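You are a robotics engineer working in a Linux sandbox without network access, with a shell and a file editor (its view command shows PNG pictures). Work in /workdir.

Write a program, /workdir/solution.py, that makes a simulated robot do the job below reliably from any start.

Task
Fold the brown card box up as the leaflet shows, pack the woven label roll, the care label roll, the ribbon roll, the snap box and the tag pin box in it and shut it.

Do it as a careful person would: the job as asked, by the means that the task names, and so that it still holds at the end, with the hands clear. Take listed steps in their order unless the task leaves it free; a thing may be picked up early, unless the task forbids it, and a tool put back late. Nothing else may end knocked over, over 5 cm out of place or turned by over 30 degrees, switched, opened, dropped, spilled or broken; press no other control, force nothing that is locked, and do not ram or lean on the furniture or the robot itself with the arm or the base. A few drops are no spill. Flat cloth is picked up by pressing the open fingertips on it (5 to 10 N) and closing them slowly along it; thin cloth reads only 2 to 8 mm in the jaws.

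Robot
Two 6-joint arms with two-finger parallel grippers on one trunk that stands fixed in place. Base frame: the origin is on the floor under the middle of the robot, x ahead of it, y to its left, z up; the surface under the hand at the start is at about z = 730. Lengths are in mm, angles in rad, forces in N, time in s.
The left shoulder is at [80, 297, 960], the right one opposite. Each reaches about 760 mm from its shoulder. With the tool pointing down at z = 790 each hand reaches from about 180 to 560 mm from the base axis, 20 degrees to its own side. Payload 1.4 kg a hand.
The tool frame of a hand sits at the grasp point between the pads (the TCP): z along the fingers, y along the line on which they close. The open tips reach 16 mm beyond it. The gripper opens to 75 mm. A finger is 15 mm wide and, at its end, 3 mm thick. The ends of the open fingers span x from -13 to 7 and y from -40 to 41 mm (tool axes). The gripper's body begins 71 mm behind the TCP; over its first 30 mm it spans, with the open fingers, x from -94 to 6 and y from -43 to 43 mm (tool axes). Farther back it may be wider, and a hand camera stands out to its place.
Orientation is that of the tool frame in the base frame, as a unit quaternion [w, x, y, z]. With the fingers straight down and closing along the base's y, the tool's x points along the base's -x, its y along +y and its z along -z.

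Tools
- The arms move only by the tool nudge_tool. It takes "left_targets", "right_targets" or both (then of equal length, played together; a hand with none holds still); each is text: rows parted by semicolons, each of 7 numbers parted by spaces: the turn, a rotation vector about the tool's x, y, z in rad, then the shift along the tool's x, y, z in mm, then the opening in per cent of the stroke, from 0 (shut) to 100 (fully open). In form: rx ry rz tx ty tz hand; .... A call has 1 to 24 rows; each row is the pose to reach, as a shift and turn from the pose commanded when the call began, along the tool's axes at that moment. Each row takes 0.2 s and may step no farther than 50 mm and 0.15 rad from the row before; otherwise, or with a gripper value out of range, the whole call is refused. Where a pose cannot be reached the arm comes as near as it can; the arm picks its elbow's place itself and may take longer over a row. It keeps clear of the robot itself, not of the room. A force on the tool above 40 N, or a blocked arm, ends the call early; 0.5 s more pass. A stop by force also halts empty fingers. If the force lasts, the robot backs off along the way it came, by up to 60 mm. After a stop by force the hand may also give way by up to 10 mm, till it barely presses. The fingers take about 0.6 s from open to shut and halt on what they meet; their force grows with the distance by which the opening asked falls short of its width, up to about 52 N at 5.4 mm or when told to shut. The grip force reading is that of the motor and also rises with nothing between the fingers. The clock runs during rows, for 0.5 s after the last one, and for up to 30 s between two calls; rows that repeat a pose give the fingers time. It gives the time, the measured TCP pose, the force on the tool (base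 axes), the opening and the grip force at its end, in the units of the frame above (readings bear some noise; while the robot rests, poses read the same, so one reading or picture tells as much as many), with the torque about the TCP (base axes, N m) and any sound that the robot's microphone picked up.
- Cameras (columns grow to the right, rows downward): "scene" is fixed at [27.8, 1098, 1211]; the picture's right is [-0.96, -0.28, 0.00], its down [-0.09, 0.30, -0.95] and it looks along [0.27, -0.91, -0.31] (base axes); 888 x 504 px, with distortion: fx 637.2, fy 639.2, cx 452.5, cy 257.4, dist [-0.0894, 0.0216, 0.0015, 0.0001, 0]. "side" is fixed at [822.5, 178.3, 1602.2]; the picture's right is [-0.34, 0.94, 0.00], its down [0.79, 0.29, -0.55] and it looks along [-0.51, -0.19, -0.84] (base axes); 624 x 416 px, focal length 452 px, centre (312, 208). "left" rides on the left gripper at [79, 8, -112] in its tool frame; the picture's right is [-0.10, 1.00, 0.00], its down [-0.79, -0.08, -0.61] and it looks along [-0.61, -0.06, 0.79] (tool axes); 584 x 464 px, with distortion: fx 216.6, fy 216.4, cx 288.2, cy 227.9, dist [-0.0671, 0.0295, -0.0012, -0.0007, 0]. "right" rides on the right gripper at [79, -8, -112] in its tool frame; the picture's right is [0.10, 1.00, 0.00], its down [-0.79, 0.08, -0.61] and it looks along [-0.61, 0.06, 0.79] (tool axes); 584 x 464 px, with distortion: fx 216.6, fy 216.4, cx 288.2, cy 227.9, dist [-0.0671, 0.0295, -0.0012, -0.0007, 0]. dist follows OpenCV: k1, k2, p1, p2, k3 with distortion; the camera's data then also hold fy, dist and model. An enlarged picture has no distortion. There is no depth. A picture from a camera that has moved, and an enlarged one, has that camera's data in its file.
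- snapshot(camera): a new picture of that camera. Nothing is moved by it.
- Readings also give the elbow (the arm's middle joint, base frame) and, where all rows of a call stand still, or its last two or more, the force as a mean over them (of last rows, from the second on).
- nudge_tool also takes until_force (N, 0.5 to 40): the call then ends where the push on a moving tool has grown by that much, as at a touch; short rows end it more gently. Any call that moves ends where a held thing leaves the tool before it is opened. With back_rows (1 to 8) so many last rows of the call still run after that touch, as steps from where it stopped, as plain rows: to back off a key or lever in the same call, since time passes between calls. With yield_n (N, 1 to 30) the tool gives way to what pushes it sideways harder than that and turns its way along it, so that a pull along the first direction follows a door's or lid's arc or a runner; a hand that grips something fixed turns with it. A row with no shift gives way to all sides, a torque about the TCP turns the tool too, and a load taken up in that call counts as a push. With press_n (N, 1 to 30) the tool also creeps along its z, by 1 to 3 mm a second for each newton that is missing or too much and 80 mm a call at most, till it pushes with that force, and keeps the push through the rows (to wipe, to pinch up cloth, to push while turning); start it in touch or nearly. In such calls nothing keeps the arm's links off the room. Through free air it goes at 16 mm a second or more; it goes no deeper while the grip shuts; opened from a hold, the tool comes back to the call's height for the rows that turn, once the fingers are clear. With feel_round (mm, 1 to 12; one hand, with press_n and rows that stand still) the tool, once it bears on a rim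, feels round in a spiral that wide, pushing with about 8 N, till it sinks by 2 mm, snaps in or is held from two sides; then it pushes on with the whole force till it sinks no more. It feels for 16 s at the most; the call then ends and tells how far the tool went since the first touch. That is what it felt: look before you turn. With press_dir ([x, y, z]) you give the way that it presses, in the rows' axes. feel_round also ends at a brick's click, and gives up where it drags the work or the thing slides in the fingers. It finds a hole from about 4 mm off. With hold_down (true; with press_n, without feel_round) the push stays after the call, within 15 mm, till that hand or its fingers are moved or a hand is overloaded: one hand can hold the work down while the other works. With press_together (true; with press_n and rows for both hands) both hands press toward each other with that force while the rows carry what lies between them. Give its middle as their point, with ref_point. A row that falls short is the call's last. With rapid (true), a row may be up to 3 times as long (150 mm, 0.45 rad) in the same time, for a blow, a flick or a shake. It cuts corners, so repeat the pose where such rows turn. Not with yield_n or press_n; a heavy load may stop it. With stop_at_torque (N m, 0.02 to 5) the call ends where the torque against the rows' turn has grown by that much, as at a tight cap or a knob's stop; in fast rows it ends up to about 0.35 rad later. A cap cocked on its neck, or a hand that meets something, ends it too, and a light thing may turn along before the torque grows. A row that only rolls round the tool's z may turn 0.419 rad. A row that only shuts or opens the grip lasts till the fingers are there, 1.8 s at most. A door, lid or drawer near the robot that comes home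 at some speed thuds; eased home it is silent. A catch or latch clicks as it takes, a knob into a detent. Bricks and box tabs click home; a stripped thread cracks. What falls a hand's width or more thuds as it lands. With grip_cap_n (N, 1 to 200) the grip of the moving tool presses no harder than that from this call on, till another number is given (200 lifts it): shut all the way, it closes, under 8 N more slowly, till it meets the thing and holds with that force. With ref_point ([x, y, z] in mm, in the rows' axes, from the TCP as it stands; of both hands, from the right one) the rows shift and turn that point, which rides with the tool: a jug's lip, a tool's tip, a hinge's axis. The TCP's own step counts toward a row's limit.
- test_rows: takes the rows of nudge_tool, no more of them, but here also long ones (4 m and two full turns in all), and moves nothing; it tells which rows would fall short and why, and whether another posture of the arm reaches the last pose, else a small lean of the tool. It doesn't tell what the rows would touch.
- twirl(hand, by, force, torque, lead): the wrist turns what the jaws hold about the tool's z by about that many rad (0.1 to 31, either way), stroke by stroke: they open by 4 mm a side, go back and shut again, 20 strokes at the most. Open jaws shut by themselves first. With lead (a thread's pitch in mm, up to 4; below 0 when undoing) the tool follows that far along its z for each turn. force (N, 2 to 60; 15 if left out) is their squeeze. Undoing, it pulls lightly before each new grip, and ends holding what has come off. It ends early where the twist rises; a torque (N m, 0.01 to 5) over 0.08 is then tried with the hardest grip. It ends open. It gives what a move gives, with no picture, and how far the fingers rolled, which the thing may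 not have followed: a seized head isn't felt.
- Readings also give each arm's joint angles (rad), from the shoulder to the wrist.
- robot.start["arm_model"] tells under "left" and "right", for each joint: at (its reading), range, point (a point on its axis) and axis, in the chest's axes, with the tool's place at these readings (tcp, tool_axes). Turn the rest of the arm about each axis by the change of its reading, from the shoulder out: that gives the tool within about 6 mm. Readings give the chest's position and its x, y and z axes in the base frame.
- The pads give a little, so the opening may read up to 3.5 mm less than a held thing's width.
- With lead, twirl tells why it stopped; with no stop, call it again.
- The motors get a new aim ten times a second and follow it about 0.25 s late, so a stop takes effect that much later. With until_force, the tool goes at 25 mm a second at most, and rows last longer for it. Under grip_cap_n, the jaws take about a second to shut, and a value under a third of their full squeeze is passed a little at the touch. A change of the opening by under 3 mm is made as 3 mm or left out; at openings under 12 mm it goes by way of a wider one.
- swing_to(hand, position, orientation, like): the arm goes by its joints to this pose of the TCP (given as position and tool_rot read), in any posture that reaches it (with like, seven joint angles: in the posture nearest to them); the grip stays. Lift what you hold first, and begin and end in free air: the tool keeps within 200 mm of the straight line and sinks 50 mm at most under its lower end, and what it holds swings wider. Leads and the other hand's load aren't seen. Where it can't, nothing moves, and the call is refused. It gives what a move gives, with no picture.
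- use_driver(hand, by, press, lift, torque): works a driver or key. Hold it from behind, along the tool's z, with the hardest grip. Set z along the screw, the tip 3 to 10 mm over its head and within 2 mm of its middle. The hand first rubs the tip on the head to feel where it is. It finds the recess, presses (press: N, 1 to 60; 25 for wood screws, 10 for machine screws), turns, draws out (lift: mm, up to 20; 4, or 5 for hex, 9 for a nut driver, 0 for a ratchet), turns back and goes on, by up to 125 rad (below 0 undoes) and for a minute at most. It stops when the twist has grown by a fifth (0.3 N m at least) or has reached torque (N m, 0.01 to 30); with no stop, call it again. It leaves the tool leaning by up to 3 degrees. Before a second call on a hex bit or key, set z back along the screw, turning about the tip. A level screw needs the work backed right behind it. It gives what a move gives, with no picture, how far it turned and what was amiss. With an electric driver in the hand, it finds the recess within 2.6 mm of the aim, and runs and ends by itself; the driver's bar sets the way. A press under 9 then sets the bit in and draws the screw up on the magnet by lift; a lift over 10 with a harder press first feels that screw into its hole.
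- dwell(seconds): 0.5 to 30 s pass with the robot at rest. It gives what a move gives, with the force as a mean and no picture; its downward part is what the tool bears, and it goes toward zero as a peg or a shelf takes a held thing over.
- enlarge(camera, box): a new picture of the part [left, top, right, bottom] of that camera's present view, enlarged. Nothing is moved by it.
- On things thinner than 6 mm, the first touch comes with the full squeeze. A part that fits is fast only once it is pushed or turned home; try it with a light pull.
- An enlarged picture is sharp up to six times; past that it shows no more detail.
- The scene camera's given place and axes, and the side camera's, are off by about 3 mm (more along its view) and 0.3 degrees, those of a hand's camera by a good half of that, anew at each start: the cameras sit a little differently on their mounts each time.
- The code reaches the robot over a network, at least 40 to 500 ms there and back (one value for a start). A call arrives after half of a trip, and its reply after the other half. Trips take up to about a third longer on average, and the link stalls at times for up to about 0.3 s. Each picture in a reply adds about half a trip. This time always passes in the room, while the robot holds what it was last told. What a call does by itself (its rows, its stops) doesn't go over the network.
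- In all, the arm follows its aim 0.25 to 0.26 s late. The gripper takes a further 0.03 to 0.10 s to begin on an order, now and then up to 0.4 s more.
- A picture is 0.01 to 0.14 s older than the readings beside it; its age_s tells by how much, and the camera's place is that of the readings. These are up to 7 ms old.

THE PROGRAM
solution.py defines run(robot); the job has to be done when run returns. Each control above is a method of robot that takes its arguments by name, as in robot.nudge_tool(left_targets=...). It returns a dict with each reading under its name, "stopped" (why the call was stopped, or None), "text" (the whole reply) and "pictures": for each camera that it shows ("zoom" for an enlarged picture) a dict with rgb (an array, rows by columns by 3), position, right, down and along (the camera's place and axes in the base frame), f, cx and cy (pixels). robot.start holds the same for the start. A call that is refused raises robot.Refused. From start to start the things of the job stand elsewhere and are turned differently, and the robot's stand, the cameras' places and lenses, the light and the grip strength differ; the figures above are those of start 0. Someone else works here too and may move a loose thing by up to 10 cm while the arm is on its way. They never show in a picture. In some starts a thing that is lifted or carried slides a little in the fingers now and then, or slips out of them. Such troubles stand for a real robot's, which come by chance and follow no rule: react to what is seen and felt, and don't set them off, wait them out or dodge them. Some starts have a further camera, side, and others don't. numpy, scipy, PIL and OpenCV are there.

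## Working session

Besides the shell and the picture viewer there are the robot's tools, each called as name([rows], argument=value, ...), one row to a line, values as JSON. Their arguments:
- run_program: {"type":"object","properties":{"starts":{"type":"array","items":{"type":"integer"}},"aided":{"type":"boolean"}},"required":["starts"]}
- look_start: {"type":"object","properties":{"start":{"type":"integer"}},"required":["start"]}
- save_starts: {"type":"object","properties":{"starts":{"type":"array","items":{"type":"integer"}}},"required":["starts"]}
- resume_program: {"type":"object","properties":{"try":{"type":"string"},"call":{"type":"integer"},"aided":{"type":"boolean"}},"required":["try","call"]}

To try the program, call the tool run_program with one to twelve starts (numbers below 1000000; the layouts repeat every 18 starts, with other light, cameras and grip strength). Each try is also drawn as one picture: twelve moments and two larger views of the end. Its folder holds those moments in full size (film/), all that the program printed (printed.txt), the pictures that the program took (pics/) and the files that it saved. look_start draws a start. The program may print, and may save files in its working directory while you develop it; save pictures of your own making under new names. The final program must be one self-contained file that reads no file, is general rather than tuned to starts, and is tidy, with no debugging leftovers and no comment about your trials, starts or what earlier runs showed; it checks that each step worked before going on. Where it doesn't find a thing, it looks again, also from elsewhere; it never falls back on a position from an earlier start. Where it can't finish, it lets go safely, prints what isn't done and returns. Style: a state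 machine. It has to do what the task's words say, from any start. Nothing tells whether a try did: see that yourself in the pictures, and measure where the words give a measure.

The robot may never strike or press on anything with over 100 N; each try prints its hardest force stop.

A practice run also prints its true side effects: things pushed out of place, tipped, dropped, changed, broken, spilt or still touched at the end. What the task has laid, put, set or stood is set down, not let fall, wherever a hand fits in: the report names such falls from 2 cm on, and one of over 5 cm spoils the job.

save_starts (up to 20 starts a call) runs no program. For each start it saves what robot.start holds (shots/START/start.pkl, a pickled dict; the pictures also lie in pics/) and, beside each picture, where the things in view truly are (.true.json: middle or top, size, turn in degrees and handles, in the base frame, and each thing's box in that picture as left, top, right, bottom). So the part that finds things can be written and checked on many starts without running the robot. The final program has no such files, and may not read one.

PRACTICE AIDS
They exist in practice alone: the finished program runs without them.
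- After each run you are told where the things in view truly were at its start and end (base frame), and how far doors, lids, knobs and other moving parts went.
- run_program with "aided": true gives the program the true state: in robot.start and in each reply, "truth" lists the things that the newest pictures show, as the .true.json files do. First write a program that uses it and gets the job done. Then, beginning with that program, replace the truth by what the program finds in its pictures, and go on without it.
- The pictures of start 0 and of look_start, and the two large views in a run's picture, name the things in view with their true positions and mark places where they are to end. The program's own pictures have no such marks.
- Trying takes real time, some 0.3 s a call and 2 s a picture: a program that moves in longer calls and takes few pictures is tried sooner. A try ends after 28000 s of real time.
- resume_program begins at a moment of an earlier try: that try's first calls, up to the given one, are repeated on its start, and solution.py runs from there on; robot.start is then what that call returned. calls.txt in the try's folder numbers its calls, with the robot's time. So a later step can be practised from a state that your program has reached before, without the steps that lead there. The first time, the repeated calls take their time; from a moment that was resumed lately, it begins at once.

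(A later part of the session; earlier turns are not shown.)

```bash
cd /workdir && sed -n 186,232p src/6_*.py; echo ------; cat src/5_*.py
```

```text
        R=rot_z(choice[1]*np.radians(angle)*sx*sy)@choice[0];c,s=cos_sin(angle)
        outward,normal=crease[:3,:3]@[c,0,s],crease[:3,:3]@[-s,0,c];up=np.sign(crease[2,1])*crease[:3,1]
        points=SHUT_FINGERS@R.T;lever,lead,height=reach+points@outward,points@normal,11+points@up
        touching=(lever<depth+2)&(height<46-np.maximum(0,lever-depth+20)/2)
        front=lead[touching].max();touching&=lead>front-0.7
        tip=crease[:3,3]+reach*outward-12*up-normal*(front+HALF_CARD);tip[2]=max(tip[2],TABLE+11)
        return R,tip,normal,c*(height/np.maximum(lever,5))[touching].max(),lever[touching].min()
    def at(choice,angle,force=0,gap=0):
        R,tip,normal=contact(choice,angle,crease)[:3];lift=np.interp(angle,[-5,25,70,120],[0,1,1,0])*UP
        tip=tip-gap*normal+5*lift
        return Step(frame(R,tip-16*R[:,2]),0,force*(normal+0.8*lift),tip)
    def key_steps(choice):
        start=at(choice,first,gap=9).slack();return[start,at(choice,70).slack(),at(choice,final,2.5),start.up(60)]
    obstacles=cell.obstacles(skip=[name]);workers=[]
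    for hand in HANDS:
        choices=[]
        for out,side,roll,follow in product((-0.15,0,0.2,0.4,0.6,0.8),(-0.4,-0.2,0,0.2,0.4),0.45*np.arange(-4,5),(0,0.4,0.8)):
            choice=(leaning(hand,apply(crease,[25,0,25]),out,side,roll)[:3,:3],follow)
            tipping=max(contact(choice,angle,upright)[3] for angle in(10,30,50))
            lever=tipping<0.8 and min(contact(choice,angle,crease)[4] for angle in(80,110,final))
            if lever>20: choices.append((*choice,4*abs(out)+6*abs(side)+35*tipping+0.3*(reach-lever)))
        workers+=cell.options(choices,key_steps,lambda choice:choice[2],obstacles,[hand])
    spots=[(-40*sx,-35*sy),(0,-35*sy),(-40*sx,0)]
    if sy<0 or belief.angle('front')<5: spots+=[(x*sx,150 if sy<0 else -95) for x in(0,-50)]
    worker,helper,_=cell.team(sorted(workers,key=lambda option:-option.value),cell.holders(spots,cell.obstacles()))
    hand,choice=worker.hand,worker.choice
    hold_down=cell.approach(hand,at(choice,first,gap=9),pressing(helper.choice[0]));crease=belief.crease(name)
    cell.descend(hand,[at(choice,first,gap=9)],hold_down)
    stages=[[at(choice,angle,2) for angle in angles] for angles in(np.linspace(first,100,14),np.linspace(110,final,4))]
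    cell.follow(hand,stages,tolerance=7,most=5,tries=2,speed=50);cell.stay(hand,2)
    cell.move(hand,[at(choice,115,1),at(choice,85),at(choice,55),at(choice,55).up(60)]);cell.let_go(OTHER[hand])
    belief.expect(name,sprung_back(final+5),6);belief.loosen(PANELS[name].parent,4)
def set_panel(cell,name,to,leave):
    """Take a standing panel by its faces, tilt it to one angle and leave it at another."""
    belief=cell.belief;crease=belief.crease(name);first=np.clip(belief.angle(name),75,100);depth=LEAVES[name].depth-19
    def key_steps(grip):
        start=astride(crease,grip,first,depth,34);return[start,astride(crease,grip,to,depth,3),start.up(55)]
    choices=grips(LEAVES[name].stations,(-0.5,-0.25,0,0.25,0.5))
    plan=cell.best(cell.options(choices,key_steps,lambda grip:30*grip.lean**2+abs(grip.station)/10,cell.obstacles(skip=[name])))
    hand,grip=plan.hand,plan.choice
    cell.approach(hand,astride(crease,grip,first,depth,34),height=55);crease=belief.crease(name)
    def at(angle,width,down=0): return astride(crease,grip,angle,depth,width).adding(-down*UP)
    cell.move(hand,[at(first,34)],hold=1)
    cell.move(hand,[at(first,0)]*4+[at(to,0,2)]*3,150,grip_cap_n=20)
    cell.move(hand,[at(leave,0,1)]*2+[at(leave,30)]*3+[at(leave,30).up(60)],100)
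    belief.expect(name,leave-2,3);belief.loosen('box',[6,6,0.03])
def plan_front(cell,key_steps,rows,counter):
------
"§ Placing the arms"
"# An arm is a set of balls (x, y, z, radius in the tool's frame): two fingers, the gripper with its camera, the wrist and the forearm. GUARDS are the radii that keep one arm's command clear of the other's."
FINGER_BALLS=np.array([(0,0,11,5),(-3,1,0,9),(-8,2,-14,12),(-8,4,-32,14),(-30,4,-28,13),(-8,8,-48,17),(-40,8,-48,18),(-72,8,-52,17)],float)
PALM_BALLS=np.array([(x,y,-70,20) for x in(-78,-55,-32,-8) for y in(-24,0,24)]+[(-44,0,z,30) for z in(-100,-120,-140,-166,-185)]+[(88,0,-122,18)]+[(x,0,-122,8) for x in(0,18,36,54,70)],float)
RADII=np.r_[FINGER_BALLS[:,3],FINGER_BALLS[:,3],PALM_BALLS[:,3],[30]*3,[32]*3,25,[32]*9]
GUARDS=RADII+np.r_[[-10]*16,[-5]*3,[-14]*10,-8,2,2,5,-8,[-3]*5,0,0,6,0,3,1,7,[0]*9]
BULK=~np.isin(np.arange(len(RADII)),np.r_[0:5,8:13])
PARKED={hand:solve_arm(hand,tool([290,-MIRROR[hand]*330,960],-UP,[-1,0,0])) for hand in HANDS}
PRESS=22
Option=namedtuple('Option','value slack hand choice balls commanded')
def arm_balls(hand,q,width):
    T,points,axes=arm_chain(hand,q);elbow,cuff,wrist=points[2:5];inward=MIRROR[hand]*axes[4]
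    finger=FINGER_BALLS[:,:3]+[0,width/2,0]
    return np.vstack([apply(T,np.r_[finger,finger*[1,-1,1],PALM_BALLS[:,:3]]),wrist-np.outer([30,45,65],inward),cuff+np.outer([0,-20,20],axes[3]),(cuff+wrist)/2-40*inward,elbow+np.outer(np.linspace(0,0.9,9),cuff-elbow)])
def trunk_gap(balls): return(np.maximum(balls[...,0]-170,balls[...,2]-875)-RADII).min()
def arm_gap(one,other,radii=RADII):
    n=len(radii);distances=cdist(np.reshape(one,(-1,3)),np.reshape(other,(-1,3)))
    return(distances.reshape(-1,n,len(other),n).min((0,2))-radii[:,None]-radii).min()
def finger_gap(step,points):
    """How far the two wedge-shaped fingers stay from some points."""
    x,y,z=apply(inverse(step.pose),points).T;depth=16-z;y=np.abs(y)-step.width/2
    faces=[-depth,depth-71,x-7,(-x-6-0.85*depth)/1.31,-y,y-np.interp(depth,[0,26,66],[3,6,22])]
    return np.max(faces,0).min(initial=99)
def joint_path(hand,stations,width):
    rows=[]
    for a,b in zip(stations,stations[1:]):
        distance,angle=apart(forward(hand,a),forward(hand,b))
        n=int(max(np.abs(b-a).max()/0.13,distance/42,angle/0.13))+1
        rows+=[Row(q,np.zeros(6),width) for q in np.linspace(a,b,n+1)[1:]]
    return rows
def pressing(pose,force=PRESS): return Step(pose,0,-force*UP)
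class Cell(Rig):
    """The arms with what is known of the work place: the table's bounds, the box and the items."""
    def __init__(self,robot):
        super().__init__(robot)
        self.near_edge=250.0;self.far_bound=800.0;self.right_bound=-560.0;self.left_bound=450.0
        self.items={};self.packed={};self.hold=None;self.variety=0;self.random=np.random.default_rng(0)
    def places(self):
        """Where the items on the table and those in the box are, in the base frame."""
        return{**self.items,**{name:self.belief.box()@local for name,local in self.packed.items()}}
    def is_over_floor(self,place):
        x,y,_=apply(inverse(self.belief.box()),place[:3,3]);return abs(x)<96 and abs(y)<66
    def forget(self,name): self.items.pop(name,None);self.packed.pop(name,None)
    def note(self,name,place):
        self.forget(name)
        if self.is_over_floor(place): self.packed[name]=inverse(self.belief.box())@place
        else: self.items[name]=place
    def obstacles(self,changes=(),skip=()):
        """Points on the standing card and on the items' tops."""
        points=[self.belief.standing(changes,[name for name in skip if name in PANELS])]
        for name,place in self.places().items():
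            if name not in skip:
                rim=item_outline(name);n=1 if ITEMS[name].is_round else 6
                rim=np.linspace(rim,np.roll(rim,-1,0),n,endpoint=False).reshape(-1,3)
                points.append(apply(raised(place,ITEMS[name].height),np.r_[rim,0.6*rim[::2]]))
        return np.vstack(points)
    def room_gap(self,balls):
        """Behind the items the leaflet leans back, and to their left lie other things, the low ones first."""
        x,y,z=np.moveaxis(balls,-1,0);height=z-TABLE
        behind=self.far_bound+0.3*np.clip(height-40,0,150)-x
        left=np.maximum(self.left_bound-y,height-np.interp(y-self.left_bound,[60,150],[36,66]))
        return min((np.min([behind,left,y-self.right_bound],0)-RADII).min(),trunk_gap(balls)-5)
    def rate(self,hand,steps,obstacles=()):
        """The least slack, in about mm, over some steps, and the arm's balls as they are and as commanded."""
        slack=25;balls=[];commanded=[]
        for step in steps:
            q=self.belief.motor_angles(hand,step.pose);margin=joint_margin(q)
            if margin<0.03: return -99,None,None
            arm=arm_balls(hand,q,step.width);balls.append(arm);commanded.append(arm)
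            slack=min(slack,(margin-0.05)*100,(q[2]-0.5)*60,self.room_gap(arm),(arm[:,2]-RADII-TABLE)[BULK].min()-3)
            if step.force is not None:
                give=load_torques(hand,q,step.wrench())/STIFFNESS;commanded[-1]=arm_balls(hand,q+give,step.width)
                lead=np.linalg.norm(commanded[-1][0]-arm[0])
                slack=min(slack,joint_margin(q+give)*100,trunk_gap(commanded[-1]),(MOST_LEAD+20-lead)/2)
            if len(obstacles): slack=min(slack,1.5*(cdist(arm[BULK],obstacles).min(1)-RADII[BULK]).min())
        return slack,np.array(balls),np.array(commanded)
    def options(self,choices,steps_of,cost_of,obstacles,hands=HANDS,alone=0):
        """Each hand's feasible choices, best first. The other hand is away during the first alone steps."""
        options=[]
        for choice in choices:
            steps=steps_of(choice)
            for hand in hands:
                slack,balls,commanded=self.rate(hand,steps,obstacles)
                if slack>-12:
                    value=slack+min(slack-4,0)-cost_of(choice)-self.variety*self.random.random()
                    options.append(Option(value,slack,hand,choice,balls[alone:],commanded[alone:]))
        return sorted(options,key=lambda option:-option.value)
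    def holders(self,spots,obstacles,counter=np.zeros(3),z=HALF_CARD,sides=(-0.25,0,0.25,0.5),cost_of=lambda spot:0):
        """Options for pressing the box down with shut fingers at one of some spots, as (pose, cost)."""
        def steps_of(choice):
            press=pressing(choice[0]);return[press,press.adding(counter),press.up(65)]
        tips=[(apply(self.belief.box(),[*spot,z]),cost_of(spot)) for spot in spots];options=[]
        for hand in HANDS:
            choices=[(leaning(hand,tip,out,MIRROR[hand]*side,roll),cost+8*out+8*abs(side)+abs(roll)) for(tip,cost),out,side,roll in product(tips,(0,0.25,0.5),sides,(-1.3,-0.65,0,0.65,1.3)) if tip[0]>self.near_edge+10]
            gaps=[finger_gap(pressing(pose),obstacles[obstacles[:,2]>TABLE+z+10]) for pose,_ in choices]
            choices=[(pose,cost+1.5*max(0,14-gap)) for(pose,cost),gap in zip(choices,gaps) if gap>4]
            options+=self.options(choices,steps_of,lambda choice:choice[1],obstacles,[hand])
        return sorted(options,key=lambda option:-option.value)
    @staticmethod
    def best(options):
        if not options: raise Trouble('no hand can get there')
        return options[0]
    @staticmethod
    def team(workers,helpers):
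        """The best worker and helper that keep clear of each other."""
        best=(-np.inf,)
        for worker in workers[:24]:
            for helper in helpers:
                value=worker.value+0.5*helper.value
                if value<=best[0]: break
                if helper.hand==worker.hand: continue
                gap=min(arm_gap(worker.balls,helper.balls)+4,arm_gap(worker.commanded,helper.commanded,GUARDS))
                value-=0.5*max(0,32-gap)+3*max(0,22-gap)
                if gap>10 and value>best[0]: best=(value,worker,helper,gap)
        if len(best)==1: raise Trouble('the hands cannot get there together')
        return best[1:]
    def route_gap(self,paths,obstacles):
        """The least clearance on the way when the hands play these paths together."""
        n=max(map(len,paths.values()));balls={};gap=np.inf
        for hand in HANDS:
            path=paths.get(hand,[self.wanted[hand]]);path=path+path[-1:]*(n-len(path))
            balls[hand]=arm=np.array([arm_balls(hand,row.q,row.width) for row in path])
            if hand in paths and n>2:
                way=arm[:-1];gap=min(gap,self.room_gap(way)+7,(way[...,2]-RADII).min()-TABLE-15)
                if len(obstacles): gap=min(gap,(cdist(way.reshape(-1,3),obstacles).min(1).reshape(n-1,-1)-RADII).min())
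        return min(gap,*(arm_gap([a],[b])-15 for a,b in zip(*balls.values())))
    def routes(self,hand,goal):
        start=self.wanted[hand].q;end=PARKED[hand] if goal is None else self.belief.motor_angles(hand,goal.pose)
        if joint_margin(end)<0: raise Trouble(f'the {hand} hand cannot reach {goal.pose[:3,3].round()}')
        ways=[[]]
        for height in(840,900,970):
            lifted=[solve_arm(hand,raised(T,max(0,height-T[2,3]))) for T in(forward(hand,start),forward(hand,end))]
            ways.append([q for q in lifted if joint_margin(q)>0])
        ways+=[[PARKED[hand]],ways[-1][:1]+[PARKED[hand]]+ways[-1][1:]]
        width=self.wanted[hand].width if goal is None else goal.width
        return[joint_path(hand,[start,*way,end],width) for way in ways]
    def travel(self,goals):
        """Take hands through free air to their goal steps; None stands for the parking place."""
        self.realign();obstacles=self.obstacles();routes=[self.routes(hand,goal) for hand,goal in goals.items()];best=(-np.inf,None)
        for paths in sorted(product(*routes),key=lambda paths:max(map(len,paths))):
            for waiting in[None]+list(goals)*(len(goals)>1):
                plan=dict(zip(goals,paths))
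                if waiting: plan[waiting]=[self.wanted[waiting]]*(len(plan[OTHER[waiting]])*2//3)+plan[waiting]
                gap=self.route_gap(plan,obstacles)
                if gap>12: return self.play(plan)
                if gap>best[0]: best=(gap,plan)
        self.play(best[1])
    def creep(self,hand,step,**options):
        """Go to a step in free air and make up for the arm's lag. Returns the shift that this took."""
        self.move(hand,[step],hold=1,**options)
        shift=frame(p=np.clip(0.8*(step.pose[:3,3]-self.pose(hand)[:3,3]),-8,8))
        self.move(hand,[step._replace(pose=shift@step.pose)],hold=1,**options)
        return shift
    def let_go(self,hand,height=65):
        """Take a pressing hand's load off, and lift it."""
        pose=self.aim(hand);self.move(hand,[Step(pose,None,-2*UP),Step(raised(pose,8)),Step(raised(pose,height))])
    def braced(self,hand,steps,hold_down,share=0.7,speed=80,hold=0,**options):
        """Move one hand while the other one holds the box down and meets a share of its level push."""
        path=self.line(hand,steps,speed);q=self.belief.motor_angles(OTHER[hand],hold_down.pose)
        brace=[Row(q,hold_down.adding(-share*row.wrench[:3]*[1,1,0]).wrench(),0) for row in path]
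        self.play({hand:path,OTHER[hand]:brace},hold,**options)
    def follow(self,hand,stages,tolerance,most,tries=3,speed=40):
        """Go through stages of steps, correcting the push by the hand's lag. Returns the correction."""
        extra=np.zeros(3)
        def corrected(step):
            force=step.force+extra;level=force[:2]*min(1,most/max(np.hypot(*force[:2]),1e-6))
            return step._replace(force=np.r_[level,np.clip(force[2],-24,10)])
        for stage in stages:
            goal=stage[-1];is_last=stage is stages[-1]
            for attempt in range(tries if is_last else 2):
                self.move(hand,[corrected(step) for step in(stage[-1:] if attempt else stage)],speed)
                lag=goal.point-self.reached(hand,goal);give=compliance(hand,self.joints(hand),goal.point)
                extra=corrected(goal).force-goal.force+0.8*np.linalg.solve(give,np.clip(lag,-18,18))
                if np.linalg.norm(lag)<(tolerance if is_last else 9): break
        return extra
    def withdraw(self):
        """Take all loads off, let go of any card, and draw both hands back and up from where they are."""
        for hand in HANDS:
            self.wanted[hand]=self.wanted[hand]._replace(q=np.clip(self.joints(hand),JOINT_LOW+0.01,JOINT_HIGH-0.01))
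        with suppress(Trouble): self.move_both({hand:[Step(self.aim(hand))] for hand in HANDS},hold=1)
        for hand in sorted(HANDS,key=lambda hand:-self.pose(hand)[2,3]):
            here=Step(self.aim(hand));keeps=self.hold and self.hold.hand==hand
            if here.pose[2,3]>TABLE+(80 if keeps else 200): continue
            if not keeps and self.opening(hand)>self.wanted[hand].width+1.5: here=here._replace(width=min(OPEN,self.opening(hand)+16))
            for way in([here.back(30),here.back(30).up(60)],[here.up(70)],[here.back(60)])[int(bool(keeps)):]:
                with suppress(Trouble): self.move(hand,[here]*3+way,60);break
        self.realign()
    def settle_on(self,pictures,turn=0.6,least=0.55):
        """Fit the box in fresh pictures, searching the whole table if it is not where it was."""
        belief=self.belief;belief.loosen('box',[3,3,0.02]);belief.expect('lift',0,belief.part('lift',belief.prior))
        for name in('back','lid'): belief.loosen(name,1.5*(belief.angle('back')>10))
        if belief.fit(pictures,least=0.7)>=0.7: return True
        before=belief.mean.copy(),belief.cov.copy()
        for guess in(belief.locate(pictures,turn)[0],belief.part('box')):
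            belief.expect('box',guess,[12,12,0.07])
            if belief.fit(pictures,(26,18,12,8,5,4,3),least)>=least: return True
        belief.mean,belief.cov=before
        return False
    def look(self,*hands):
        """Check the box's pose with hovering hands' cameras just before they go down."""
        before=self.belief.box();self.play({hand:[self.wanted[hand]] for hand in hands})
        if not self.settle_on([self.snapshot(hand) for hand in hands]): raise Trouble('the box does not look as expected')
        distance,angle=apart(before,self.belief.box())
        if distance>14 or angle>0.08: raise Moved('the box has moved')
    def approach(self,hand,first,hold_down=None,height=60):
        """Hover over a first step and over the spot to hold down, and look. Returns that spot, corrected."""
        before=self.belief.box();helper=None if hold_down is None else hold_down.up(65)
        self.travel({hand:first.up(height),OTHER[hand]:helper});self.look(hand)
        return hold_down and hold_down._replace(pose=self.belief.box()@inverse(before)@hold_down.pose)
    def descend(self,hand,steps,hold_down,counter=np.zeros(3)):
        """The worker goes to its steps while the helper comes down and presses."""
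        down=[hold_down.up(3),hold_down.slack(),hold_down.adding(counter)]
        self.move_both({hand:steps,OTHER[hand]:down},75,hold=1)
    def viewpoint(self,hand,tip,lean):
        """A pose to look from, with the fingers leaning ahead (a tangent) by lean or as much as they must."""
        for ahead in np.arange(lean,1.3,0.1):
            pose=tool(tip,[ahead,0,-1],[-1,0,0]);q=self.belief.motor_angles(hand,pose)
            if joint_margin(q)>0.06 and q[2]>0.5: break
        return Step(pose,0)
    def watch(self,middle,height=300):
        """Pictures by both hands from above a point."""
        height=max(height,self.obstacles()[:,2].max(initial=0)-TABLE+165);goals={}
        for hand in HANDS:
            x,y=np.clip(middle[0],330,450),np.clip(middle[1],-150,150)-MIRROR[hand]*125
            goals[hand]=self.viewpoint(hand,[x+38,y,TABLE+height-134],-0.1)
        return self.pictures_from(goals)
    def pictures_from(self,goals):
        self.travel(goals);hands=[hand for hand in goals if goals[hand]];self.play({hand:[self.wanted[hand]] for hand in hands})
        return[self.snapshot(hand) for hand in hands]
    def calibrate(self):
        """View the flat blank in several postures, which tells how the joints' readings are off."""
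        belief=self.belief;x,y,_=belief.part('box');fitted=Counter()
        def learn(pictures):
            belief.loosen('box',[1,1,0.005]);fitted.update(picture.camera for picture in pictures if belief.align(picture))
        learn(self.watch([x,y]))
        for hand in HANDS:
            m=MIRROR[hand];middle=np.array([np.clip(x,340,420),-m*np.clip(-m*y,0,220),TABLE])
            for shift,out,side,roll in(((0,-60*m,120),0,0,0.7*m),((60,-20*m,85),0.4,0.3*m,0),((0,10*m,80),0.2,-0.3*m,-0.8*m)):
                step=Step(leaning(hand,middle+shift,out,side,-roll),0)
                if self.rate(hand,[step])[0]>0: learn(self.pictures_from({hand:step,OTHER[hand]:None}))
        return all(fitted[hand]>=2 for hand in HANDS)
    def observe(self,*creases):
        """Look at the box from above and measure some creases."""
        belief=self.belief;spot=np.mean([belief.crease(name)[:3,3] for name in creases]+[belief.box()[:3,3]],0)
        if creases:
            frames=panel_frames(belief.angles())
            spot[0]=min(apply(belief.box()@frames[name],outline_of(name))[:,0].min() for name in creases)+45
        for height in(300,350):
            pictures=self.watch(spot,height)
            if self.measure(pictures,creases): return pictures
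        raise Trouble('the box was not recognised')
    def measure(self,pictures,creases):
        belief=self.belief;creases=[name for name in CREASES if name in creases]
        mean,cov=belief.mean.copy(),belief.cov.copy()
        for _ in range(2*bool(creases)):
            self.settle_on(pictures,least=0.35);belief.scan(pictures,creases)
            found=belief.mean;belief.mean,belief.cov=mean.copy(),cov.copy()
            for block in('box',*creases): belief.expect(block,belief.part(block,found),[5,5,0.03] if block=='box' else 1.5)
            if belief.fit(pictures,(13,8,5,4,3),0.85)>=0.85: return True
        return self.settle_on(pictures)
```

```bash
cd /workdir && cat src/8_*.py; echo -----; cat src/7_*.py
```

```text
"§ The job"
class GiveUp(Exception):
    """A step has failed too often."""
WINDOWS={**dict.fromkeys(SIDES,(83,125)),**dict.fromkeys(EARS[:2],(80,110)),**dict.fromkeys(EARS[2:],(86,125)),**dict.fromkeys(WINGS,(87,125)),'flap':(50,150)}
"# Where the box lies for each stage: its least x, its least distance from the table's edge, how far it lies to the side that its front faces, and by how many degrees its lid is turned away from the robot. Panels on the robot's side need table under their edges."
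STAGES={'near side':(400,172,25,4),'walls':(372,48,42,5),'front':(374,55,12,4),'near wing':(395,108,105,15),'cover':(382,55,92,-3),'contents':(380,70,25,4)}
class Job:
    """The state machine. Each state makes one move, checks its outcome and names the state to go on with."""
    def __init__(self,robot):
        self.cell=Cell(robot);self.belief=self.cell.belief
        self.tries=Counter();self.prised=set();self.in_doubt=();self.stage=None;self.state=self.survey
    def run(self):
        shaken=False
        while self.state:
            try:
                if shaken: self.recover()
                shaken=False;self.state=self.state()
            except Trouble as trouble:
                print(f'{self.state.__name__}: {trouble}');shaken=True
                self.attempt('get past '+self.state.__name__,16)
    def attempt(self,what,limit):
        """Count a try at something. Later tries choose more freely among the ways to do it."""
        self.cell.variety=min(12,5*self.tries[what]);self.tries[what]+=1
        if self.tries[what]>limit: raise GiveUp(f'could not {what}')
    def recover(self):
        self.cell.withdraw()
        if self.state!=self.survey and not self.cell.hold: self.check_creases()
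    def work_on(self,*creases):
        """Mark creases as unknown until they have been measured again."""
        self.in_doubt=creases
    def check_creases(self):
        self.cell.observe(*self.in_doubt);self.in_doubt=()
    def is_set(self,name): return WINDOWS[name][0]<=self.belief.angle(name)<=WINDOWS[name][1]
    def nearest_first(self,names): return sorted(names,key=lambda name:self.belief.crease(name)[0,3])
    def work_pose(self,stage):
        """Where the box is to lie for a stage, turned the way that is nearer to how it lies now."""
        cell=self.cell;least_x,from_edge,y,turn=STAGES[stage];x=max(least_x,cell.near_edge+from_edge)
        if np.cos(self.belief.part('box')[2])<0: return np.array([x,y,np.radians(180+turn)])
        return np.array([x,min(-y,cell.left_bound-290),np.radians(-turn)])
    def position(self,stage):
        """Bring the box to its place for a stage. Once there, it may drift farther while the work goes well."""
        goal=self.work_pose(stage);leeway=1.7 if stage==self.stage and not self.cell.variety else 1
        for _ in range(5):
            x,y,turn=self.belief.part('box')-goal;near=stage.startswith('near')
            if -13*(1 if near else leeway)<x<(12+18*near)*leeway and abs(y)<20*leeway and abs(wrap(turn))<0.1*leeway: break
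            if self.make_room([goal],CLEAR-12): continue
            (tow_box if self.belief.angle('front')>80 else slide_box)(self.cell,goal);self.cell.observe();leeway*=1.15
        self.stage=stage
    def zone(self,goals):
        """Points on the table that the box covers on its way to some poses."""
        start=self.belief.part('box');points=fold_points(panel_frames(self.belief.angles()),FACE_PANEL,FACE_POINT)[::2]
        changes=[np.r_[goal[:2]-start[:2],wrap(goal[2]-start[2])] for goal in goals]
        poses=[start+t*change for change in changes for t in np.linspace(0,1,6)]
        return np.vstack([apply(box_frame(pose),points)[:,:2] for pose in poses or[start]])
    def in_the_way(self,goals,margin):
        zone=self.zone(goals);gaps={name:cdist([place[:2,3]],zone).min() for name,place in self.cell.items.items()}
        return sorted((name for name in gaps if gaps[name]<margin),key=lambda name:-self.cell.items[name][0,3])
    def make_room(self,goals,margin):
        """Move one item that is in the way to a free spot. Returns whether there was any."""
        names=self.in_the_way(goals,margin)
        if names: self.attempt(f'move the {names[0]} aside',7);self.set_aside(names[0],self.zone(goals))
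        return bool(names)
    def spare_places(self,name,origin,zone):
        folded={**dict.fromkeys(CREASES,90),'back':46,'lid':0,'flap':65}
        later=apply(box_frame(self.work_pose('contents'))@inverse(self.belief.box()),self.belief.standing(folded))
        return spare_places(self.cell,name,origin[:2,3],zone,np.r_[later,self.cell.obstacles(skip=[name,*NAMES])])
    def set_aside(self,name,zone):
        spare=self.spare_places(name,self.cell.items[name],zone);hold,_=plan_hold(self.cell,name,spare)
        if hold is None: raise Trouble(f'no way to move the {name} was found')
        set_down(self.cell,pick_up(self.cell,hold),spare)
    def tend_items(self):
        """Set down an item that a trouble has left in a hand, and look for those that are lost."""
        cell=self.cell
        if cell.hold and is_held(cell,cell.hold):
            hold=cell.hold;start=cell.aim(hold.hand)@inverse(hold.at(frame(),0).pose)
            fits_in=self.state==self.pack and best_place(cell,hold,None)[0]>-3 and self.tries['get past pack']%3
            set_down(cell,start,None if fits_in else self.spare_places(hold.name,start,self.zone([self.work_pose('contents')])))
        cell.hold=None;lost=[name for name in ITEMS if name not in cell.places()]
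        if lost and(missing:=search(cell,lost)): raise Trouble(f'the {missing[0]} was not found')
    def survey(self):
        """Find the blank and the items, and learn the arms' errors from views of the blank."""
        cell,belief=self.cell,self.belief;self.attempt('find the box and the items',4)
        pictures=[cell.snapshot(camera) for camera in('scene',*HANDS)]
        belief.forget();belief.expect('box',belief.locate(pictures)[0],[25,25,0.1])
        for picture in pictures: belief.align(picture)
        if not cell.calibrate(): return self.survey
        cell.travel(dict.fromkeys(HANDS));cell.call('dwell',seconds=0.5);pictures=pictures[1:]+[cell.snapshot(hand) for hand in HANDS]
        edges=[edge for picture in pictures if(edge:=find_table_edge(belief,picture))]
        if not edges: raise Trouble("the table's edge was not seen")
        cell.near_edge=np.median(edges);blank=apply(belief.box(),RIM_POINT)
        self.tend_items();items=np.array([place[:2,3] for place in cell.items.values()])
        cell.far_bound=max(items[:,0].max()+45,630)
        cell.right_bound=min(items[:,1].min(),-360)-70;cell.left_bound=max(items[:,1].max()+60,blank[:,1].max()+20,230)
        return self.clear
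    def clear(self):
        """Move items that lie where the blank is to be folded."""
        self.tend_items()
        return self.clear if self.make_room([self.work_pose('near side'),self.work_pose('walls')],CLEAR) else self.sides
    def raise_leaf(self,name,final,stage):
        self.attempt(f'fold the {name}',10);self.tend_items();self.position(stage);self.work_on(*(NAMES[i] for i in CARRIED[name]))
        if self.belief.angle(name)>=20 or name in self.prised:
            self.prised.discard(name);bend(self.cell,name,final);self.check_creases();return
        if not prise(self.cell,name): self.check_creases()
        if self.belief.angle(name)>4.5: self.prised.add(name)
        self.work_on()
    def sides(self):
        for name,stage in zip(self.nearest_first(SIDES),('near side','walls')):
            if not self.is_set(name): self.raise_leaf(name,170,stage);return self.sides
        return self.ears
    def ears(self):
        """Turn the four ears in, and leave the sides upright."""
        for name in EARS[::-1]:
            if not self.is_set(name) and self.tries[f'fold the {name}']<4:
                self.attempt(f'fold the {name}',4);self.position('walls');self.work_on(*(NAMES[i] for i in CARRIED[PANELS[name].parent]))
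                fold_ear(self.cell,name,158 if 'front' in name else 161);self.check_creases()
                return self.ears
        for name in SIDES:
            if not 85<self.belief.angle(name)<96 and not self.tries[f'right the {name}']:
                self.attempt(f'right the {name}',3);self.work_on(name);set_panel(self.cell,name,95,90);self.check_creases()
                return self.ears
        return self.front
    def front(self):
        """Raise the front wall, and roll it over the ears until its tabs click."""
        cell=self.cell;self.attempt('lock the front wall',8);self.position('front');self.work_on(*FRONT_WALL)
        if self.belief.angle('front')<20: lift_front(cell,False);lift_front(cell,True)
        else: roll_front(cell)
        if cell.clicks:
            self.work_on('front');seat_front(cell);self.check_creases()
            if self.belief.angle('front')>80: return self.cover
            cell.clicks=0;self.work_on(*FRONT_WALL)
        self.check_creases()
        return self.front
    def cover(self):
        """Crease the lid's wings and its flap."""
        for name,final,stage in zip((*self.nearest_first(WINGS),'flap'),(170,170,125),('near wing','cover','cover')):
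            if not self.is_set(name): self.raise_leaf(name,final,stage);return self.cover
        return self.back
    def back(self):
        angle=self.belief.angle('back')
        if angle>38: return self.pack
        self.attempt('raise the back wall',7);self.position('contents');self.work_on('back','lid')
        if angle<15: lift_back(self.cell)
        else: Lid(self.cell).raise_back()
        self.check_creases()
        return self.back
    def pack(self):
        """Put the next item in its slot, by way of a nearer spot if need be, and look into the box."""
        cell=self.cell;self.tend_items()
        name=next((name for name in ITEMS if name not in cell.packed or not fits(name,cell.packed[name])),None)
        if name is None: return self.shut
        self.attempt(f'pack the {name}',9);self.position('contents');hold,slack=plan_hold(cell,name)
        tries=self.tries[f'pack the {name}']
        if slack<(2 if tries==1 else -3) and name in cell.items and tries%3: self.set_aside(name,self.zone([]));return self.pack
        if hold is None: raise Trouble(f'no way to pack the {name} was found')
        set_down(cell,pick_up(cell,hold),None);self.check_contents()
        return self.pack
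    def check_contents(self):
        cell=self.cell;names=list(cell.packed);pictures=cell.observe()
        finds=[spot_items(cell,picture,names,self.belief.box()[:3,3],(110,110)) for picture in pictures]
        for name in names:
            cell.forget(name);seen=[found[name] for found in finds if name in found]
            if seen: cell.note(name,max(seen,key=lambda find:find[0])[1])
    def gape(self): return 180-self.belief.angle('back')-self.belief.angle('lid')
    def shut(self):
        self.attempt('shut the lid',8)
        if self.gape()>50: self.position('contents')
        self.work_on('back','lid','flap')
        if self.gape()<12: press_lid(self.cell)
        else: Lid(self.cell).shut()
        return self.check
    def check(self):
        """Let the card settle with the hands off, and see that the lid has stayed down."""
        self.cell.travel(dict.fromkeys(HANDS));self.cell.call('dwell',seconds=5);self.check_creases()
        if self.gape()>(3 if self.tries['shut the lid']<3 else 6) or self.belief.angle('flap')<75: return self.shut
        self.cell.travel(dict.fromkeys(HANDS))
        return None
    def abandon(self,reason):
        """Let go safely and tell what is left to do."""
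        with suppress(Trouble): self.cell.withdraw()
        with suppress(Trouble):
            if self.cell.hold: self.tend_items()
        with suppress(Trouble): self.cell.travel(dict.fromkeys(HANDS))
        unpacked=', '.join(name for name in ITEMS if name not in self.cell.packed) or 'nothing'
        print(f'Not done: {reason} (state {self.state.__name__}). The box is not shut. Still to pack: {unpacked}.')
def run(robot):
    job=Job(robot)
    try: job.run()
    except GiveUp as reason: job.abandon(reason)
    else: print('The box is folded, packed and shut.')
-----
"§ Moving the items"
SURE=0.8
PLAY=11
AMPLE=14
CLEAR=38
CARRY_HEIGHTS=(35,62,90,130,180)
GRASP_LEANS=(-15,0,8,16,24,31,37,42,47)
class Hold(namedtuple('Hold','name hand lean turn')):
    """How a hand holds an item: the fingers lean by so many degrees, in a plane turned from the item's x."""
    def span(self): return ITEMS[self.name].size[int(abs(np.cos(self.turn))>0.7)]
    def bearing(self,point): return np.arctan2(point[1]+MIRROR[self.hand]*300,point[0]-60)
    def roll(self,place): return wrap(yaw_of(place)+self.turn-self.bearing(place[:3,3]))
    def step(self,point,yaw,width):
        """The jaws round the item when the middle of its underside is at point."""
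        c,s=cos_sin(self.lean);ahead=rot_z(yaw)[:,0];along=s*ahead-c*UP
        tip=point+4*s*ahead+(7+3*abs(s))*UP
        return Step(tool(tip,along,-ahead),width)
    def at(self,place,width): return self.step(place[:3,3],yaw_of(place)+self.turn,width)
def hold_slack(cell,hold,place,obstacles):
    """The slack with which a hand can pick an item up at a place, or set it down there."""
    if abs(hold.roll(place))>1.9: return -99
    step=hold.at(place,hold.span()+PLAY);slack=cell.rate(hold.hand,[step,step.up(70)],obstacles)[0]
    return min(slack,2*finger_gap(step,obstacles)-4,AMPLE)
def hold_value(cell,hold,place,slack):
    awkward=abs(hold.lean)/8+abs(hold.roll(place))
    return slack+2*min(slack-3,0)-awkward-cell.variety*cell.random.random()
def spot_items(cell,picture,names,middle,half):
    """Look for items round a point, on the table and in the box. Returns the sure finds as (score, place)."""
    camera=cell.belief.camera(picture);finds={}
    for name in names:
        score,place=find_item(name,picture,camera,middle,half,TABLE)
        if score>=SURE and cell.is_over_floor(place):
            score,place=find_item(name,picture,camera,place[:3,3],(15,15),TABLE+2*HALF_CARD)
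        if score>=SURE: finds[name]=(score,place)
    return finds
def search(cell,names):
    """Look over the table from one place after another until the items are found. Returns those missing."""
    best={};names=list(names)
    for name in names: cell.forget(name)
    for x,sideways,lean in((490,125,0.45),(480,340,0.45),(400,125,0),(380,340,0),(520,220,0.7)):
        height=max(TABLE+165,cell.obstacles()[:,2].max(initial=0)+50)
        x,sideways=[x,sideways]+cell.variety*cell.random.uniform(-3,3,2)
        goals={hand:cell.viewpoint(hand,[x,-MIRROR[hand]*sideways,height],lean) for hand in HANDS}
        for picture in cell.pictures_from(goals):
            eye=cell.belief.camera(picture)[:3,3]
            for name,(score,place) in spot_items(cell,picture,names,eye+[110+160*lean,0,0],(230,260)).items():
                value=min(score,1.3)-np.linalg.norm(place[:3,3]-eye)/500
                if value>best.get(name,(-np.inf,))[0]: best[name]=(value,place)
        if len(best)==len(names) and(sideways>300 or min(value for value,_ in best.values())>0.5): break
    for name,(_,place) in best.items(): cell.note(name,place)
    return[name for name in names if name not in best]
def slot_places(cell,hold):
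    """The free slots with the ways to lie in them, as (place, cost). The awkward near slot goes first."""
    item=ITEMS[hold.name];taken=[local[:2,3] for name,local in cell.packed.items() if name!=hold.name]
    room=cdist(item.slots,taken+[(0,999)]).min(1);box=cell.belief.box()
    slots=[slot for slot,gap in zip(item.slots,room) if gap>=min(47,room.max())]
    turns=np.radians(np.arange(0,360,15 if item.is_round else 180))
    return[(box@frame(rot_z(turn),[*slot,HALF_CARD]),slot[0]*box[0,0]/12) for slot,turn in product(slots,turns)]
def spare_places(cell,name,origin,zone,later):
    """Free places on the table outside a zone, as (place, cost). They should be handy among later obstacles."""
    x,y=np.meshgrid(np.arange(cell.far_bound-42,max(300,cell.near_edge+60),-12),np.arange(cell.right_bound+65,cell.left_bound-50,12))
    spots=np.c_[x.ravel(),y.ravel()];others=[place[:2,3] for place in cell.items.values()]
    room=np.minimum(cdist(spots,zone).min(1)-CLEAR-4,cdist(spots,others+[(0,0)]).min(1)-70)
    reach=np.hypot(spots[:,0]-60,np.abs(spots[:,1])-300)
    costs=np.maximum(0,20-room)/4+np.maximum(0,reach-540)/8+np.linalg.norm(spots-origin,axis=1)/80;chosen=[]
    for i in np.argsort(costs):
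        if room[i]>0 and reach[i]<660 and all(np.linalg.norm(spots[i]-spots[j])>45 for j in chosen): chosen.append(i)
    is_round=ITEMS[name].is_round;places=[]
    holds=[Hold(name,hand,lean,np.radians(turn)) for hand,lean,turn in product(HANDS,(0,16,24),range(0,360,30) if is_round else(90,270))]
    for i in chosen[:22]:
        for yaw in range(0,360,30):
            place=frame(rot_z(np.radians(yaw)),[*spots[i],TABLE])
            if yaw==0 or not is_round: ease=max(hold_slack(cell,hold,place,later) for hold in holds)
            places.append((place,costs[i]+np.clip(8-ease,0,14)))
    return places
def best_place(cell,hold,spare):
    """The best place for a held item, in a slot or else among some spare places, as (slack, value, place)."""
    obstacles=cell.obstacles(skip=[hold.name]);best=(-99,-np.inf,None)
    for place,cost in sorted(slot_places(cell,hold) if spare is None else spare,key=lambda entry:entry[1]):
        if AMPLE-cost<best[1]: break
        slack=hold_slack(cell,hold,place,obstacles);value=hold_value(cell,hold,place,slack)-cost
        if slack>-15 and value>best[1]: best=(slack,value,place)
    return best
def plan_hold(cell,name,spare=None):
    """The best hold for taking an item to a slot, or to a spare place. Returns it with its slack."""
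    place=cell.places()[name];obstacles=cell.obstacles(skip=[name]);best=(-np.inf,None,-99);picks={}
    for hand,lean,turn in product(HANDS,GRASP_LEANS,np.arange(0,360,15 if ITEMS[name].is_round else 90)):
        hold=Hold(name,hand,lean,np.radians(turn));slack=hold_slack(cell,hold,place,obstacles)
        value=hold_value(cell,hold,place,slack);kind=(hand,lean,hold.span())
        if slack>-15 and value>picks.get(kind,(-np.inf,))[0]: picks[kind]=(value,hold,slack)
    for value,hold,slack in picks.values():
        slack_there,value_there,_=best_place(cell,hold,spare)
        if value+value_there>best[0]: best=(value+value_there,hold,min(slack,slack_there))
    return best[1:]
def is_held(cell,hold): return -7<cell.opening(hold.hand)-hold.span()<4
def pick_up(cell,hold):
    """Look at an item from close by, take it, and check that it is in the jaws."""
    name,hand=hold.name,hold.hand;planned=place=cell.places()[name]
    obstacles=cell.obstacles(skip=[name])
    width=next((w for w in(OPEN,hold.span()+20) if finger_gap(hold.at(place,w),obstacles)>6),hold.span()+PLAY)
    cell.travel({hand:hold.at(place,width).up(90),OTHER[hand]:None})
    for height in(90,50):
        cell.move(hand,[hold.at(place,width).up(height)],hold=1);picture=cell.snapshot(hand)
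        finds=spot_items(cell,picture,[name],place[:3,3],(30,30)) or spot_items(cell,picture,[name],place[:3,3],(130,130))
        if not finds and height<90: break
        if not finds: cell.forget(name);raise Moved(f'the {name} is not where it was')
        place=finds[name][1];turned=wrap(2*(yaw_of(place)-yaw_of(planned)))/2*(not ITEMS[name].is_round)
        place=frame(rot_z(yaw_of(planned)+turned),place[:3,3]);cell.note(name,place)
        if apart(place,planned)[0]>16 or abs(turned)>0.2: raise Moved(f'the {name} has moved')
    step=hold.at(place,width);step=step._replace(pose=cell.creep(hand,step.up(26))@step.pose)
    cell.move(hand,[step],50,hold=1)
    if cell.pose(hand)[2,3]>hold.at(place,width).pose[2,3]+8: raise Trouble(f'the fingers did not get round the {name}')
    cell.move(hand,[step._replace(width=0)],hold=6,grip_cap_n=14)
    if not is_held(cell,hold): raise Trouble(f'the {name} was missed')
    cell.hold=hold;cell.forget(name)
    return place
def carry_way(cell,hold,start,end):
    """Steps from one place to above another, each as low as a wide berth round all things allows."""
    obstacles=cell.obstacles();tall=obstacles[obstacles[:,2]>TABLE+55];detours=[[]];m=MIRROR[hold.hand]
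    if len(tall):
        passes=sorted((tall[:,1].min()-25,tall[:,1].max()+35),key=lambda y:abs(y-start[1,3]))
        detours+=[[(tall[:,0].max()+berth,y) for y in ys] for ys in(passes,passes[1:]) for berth in(66,90)]
    def at(point,roll,lean,height):
        return hold._replace(lean=lean).step(np.r_[point,TABLE+height],hold.bearing(point)+roll,hold.span())
    def value_of(step):
        slack,balls,_=cell.rate(hold.hand,[step])
        if balls is None: return slack
        berth=(cdist(balls[0,BULK],obstacles).min(1)-RADII[BULK]).min()
        return min(0,slack-6,berth-24,finger_gap(step,obstacles)-15)-(step.pose[2,3]-TABLE)/20
    def lowest(point,roll,lean):
        least=obstacles[np.linalg.norm(obstacles[:,:2]-point,axis=1)<ITEMS[hold.name].size[0]/2+26,2].max(initial=0)-TABLE+12+abs(lean-hold.lean)/4
        heights=[height for height in CARRY_HEIGHTS if height>=least] or[least]
        return max(heights,key=lambda height:value_of(at(point,roll,lean,height)))
    best=(-np.inf,None)
    for(more_roll,lean),detour in product(((0,hold.lean),(0,28),(0.45*m,28),(0.9*m,28)),detours):
        corners=np.array([start[:2,3],*detour,end[:2,3]])
        legs=[np.linspace(a,b,int(np.linalg.norm(b-a)/22)+2)[1:] for a,b in zip(corners,corners[1:])]
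        points=np.vstack([corners[:1],*legs]);midway=np.minimum(1,2.2*np.sin(np.linspace(0,np.pi,len(points))))
        rolls=np.linspace(hold.roll(start),hold.roll(end),len(points))+midway*more_roll
        stations=list(zip(points,rolls,hold.lean+midway*(lean-hold.lean)))
        index=np.arange(len(stations))
        heights=([lowest(*station) for station in stations]-25*np.abs(index[:,None]-index)).max(1)
        steps=[at(*station,height) for station,height in zip(stations,heights)]
        values=[value_of(step) for step in steps];value=min(values)+sum(values)/16
        if value>best[0]: best=(value,steps)
        if min(values)>-4.8: break
    return[step._replace(width=0) for step in best[1]]
def set_down(cell,start,spare):
    """Carry the held item to a slot, or to a spare place, and let go once it stands."""
    hold=cell.hold;hand=hold.hand;place=best_place(cell,hold,spare)[2]
    if place is None: raise Trouble(f'there is no place for the {hold.name}')
    way=carry_way(cell,hold,start,place)
    cell.move(hand,way[:1],60,carrying=True);cell.move(hand,way[1:],130,0.7,carrying=True)
    if spare is None:
        before=cell.belief.box();cell.look(hand);place=cell.belief.box()@inverse(before)@place
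    if not is_held(cell,hold): raise Trouble(f'the {hold.name} has slipped out')
    step=hold.at(place,0);above=62 if spare is None else 25
    step=step._replace(pose=cell.creep(hand,step.up(above),carrying=True)@step.pose)
    cell.move(hand,[step.up(10)],60,carrying=True)
    cell.move(hand,[step.adding(-1.5*UP)],30,hold=1,carrying=True)
    if cell.pose(hand)[2,3]>hold.at(place,0).pose[2,3]+13: raise Trouble(f'the {hold.name} met something on its way down')
    opened=step._replace(width=hold.span()+PLAY);cell.hold=None;cell.note(hold.name,place)
    cell.move(hand,[step]+[opened]*4+[opened.up(25),opened.up(80)],60)
def fits(name,local):
    """Whether an item at this place in the box's frame leaves room for the lid's wings and flap."""
    x,y,_=apply(local,item_outline(name)).T
    return np.abs(x).max()<89 and y.min()>-54 and y.max()<65
```

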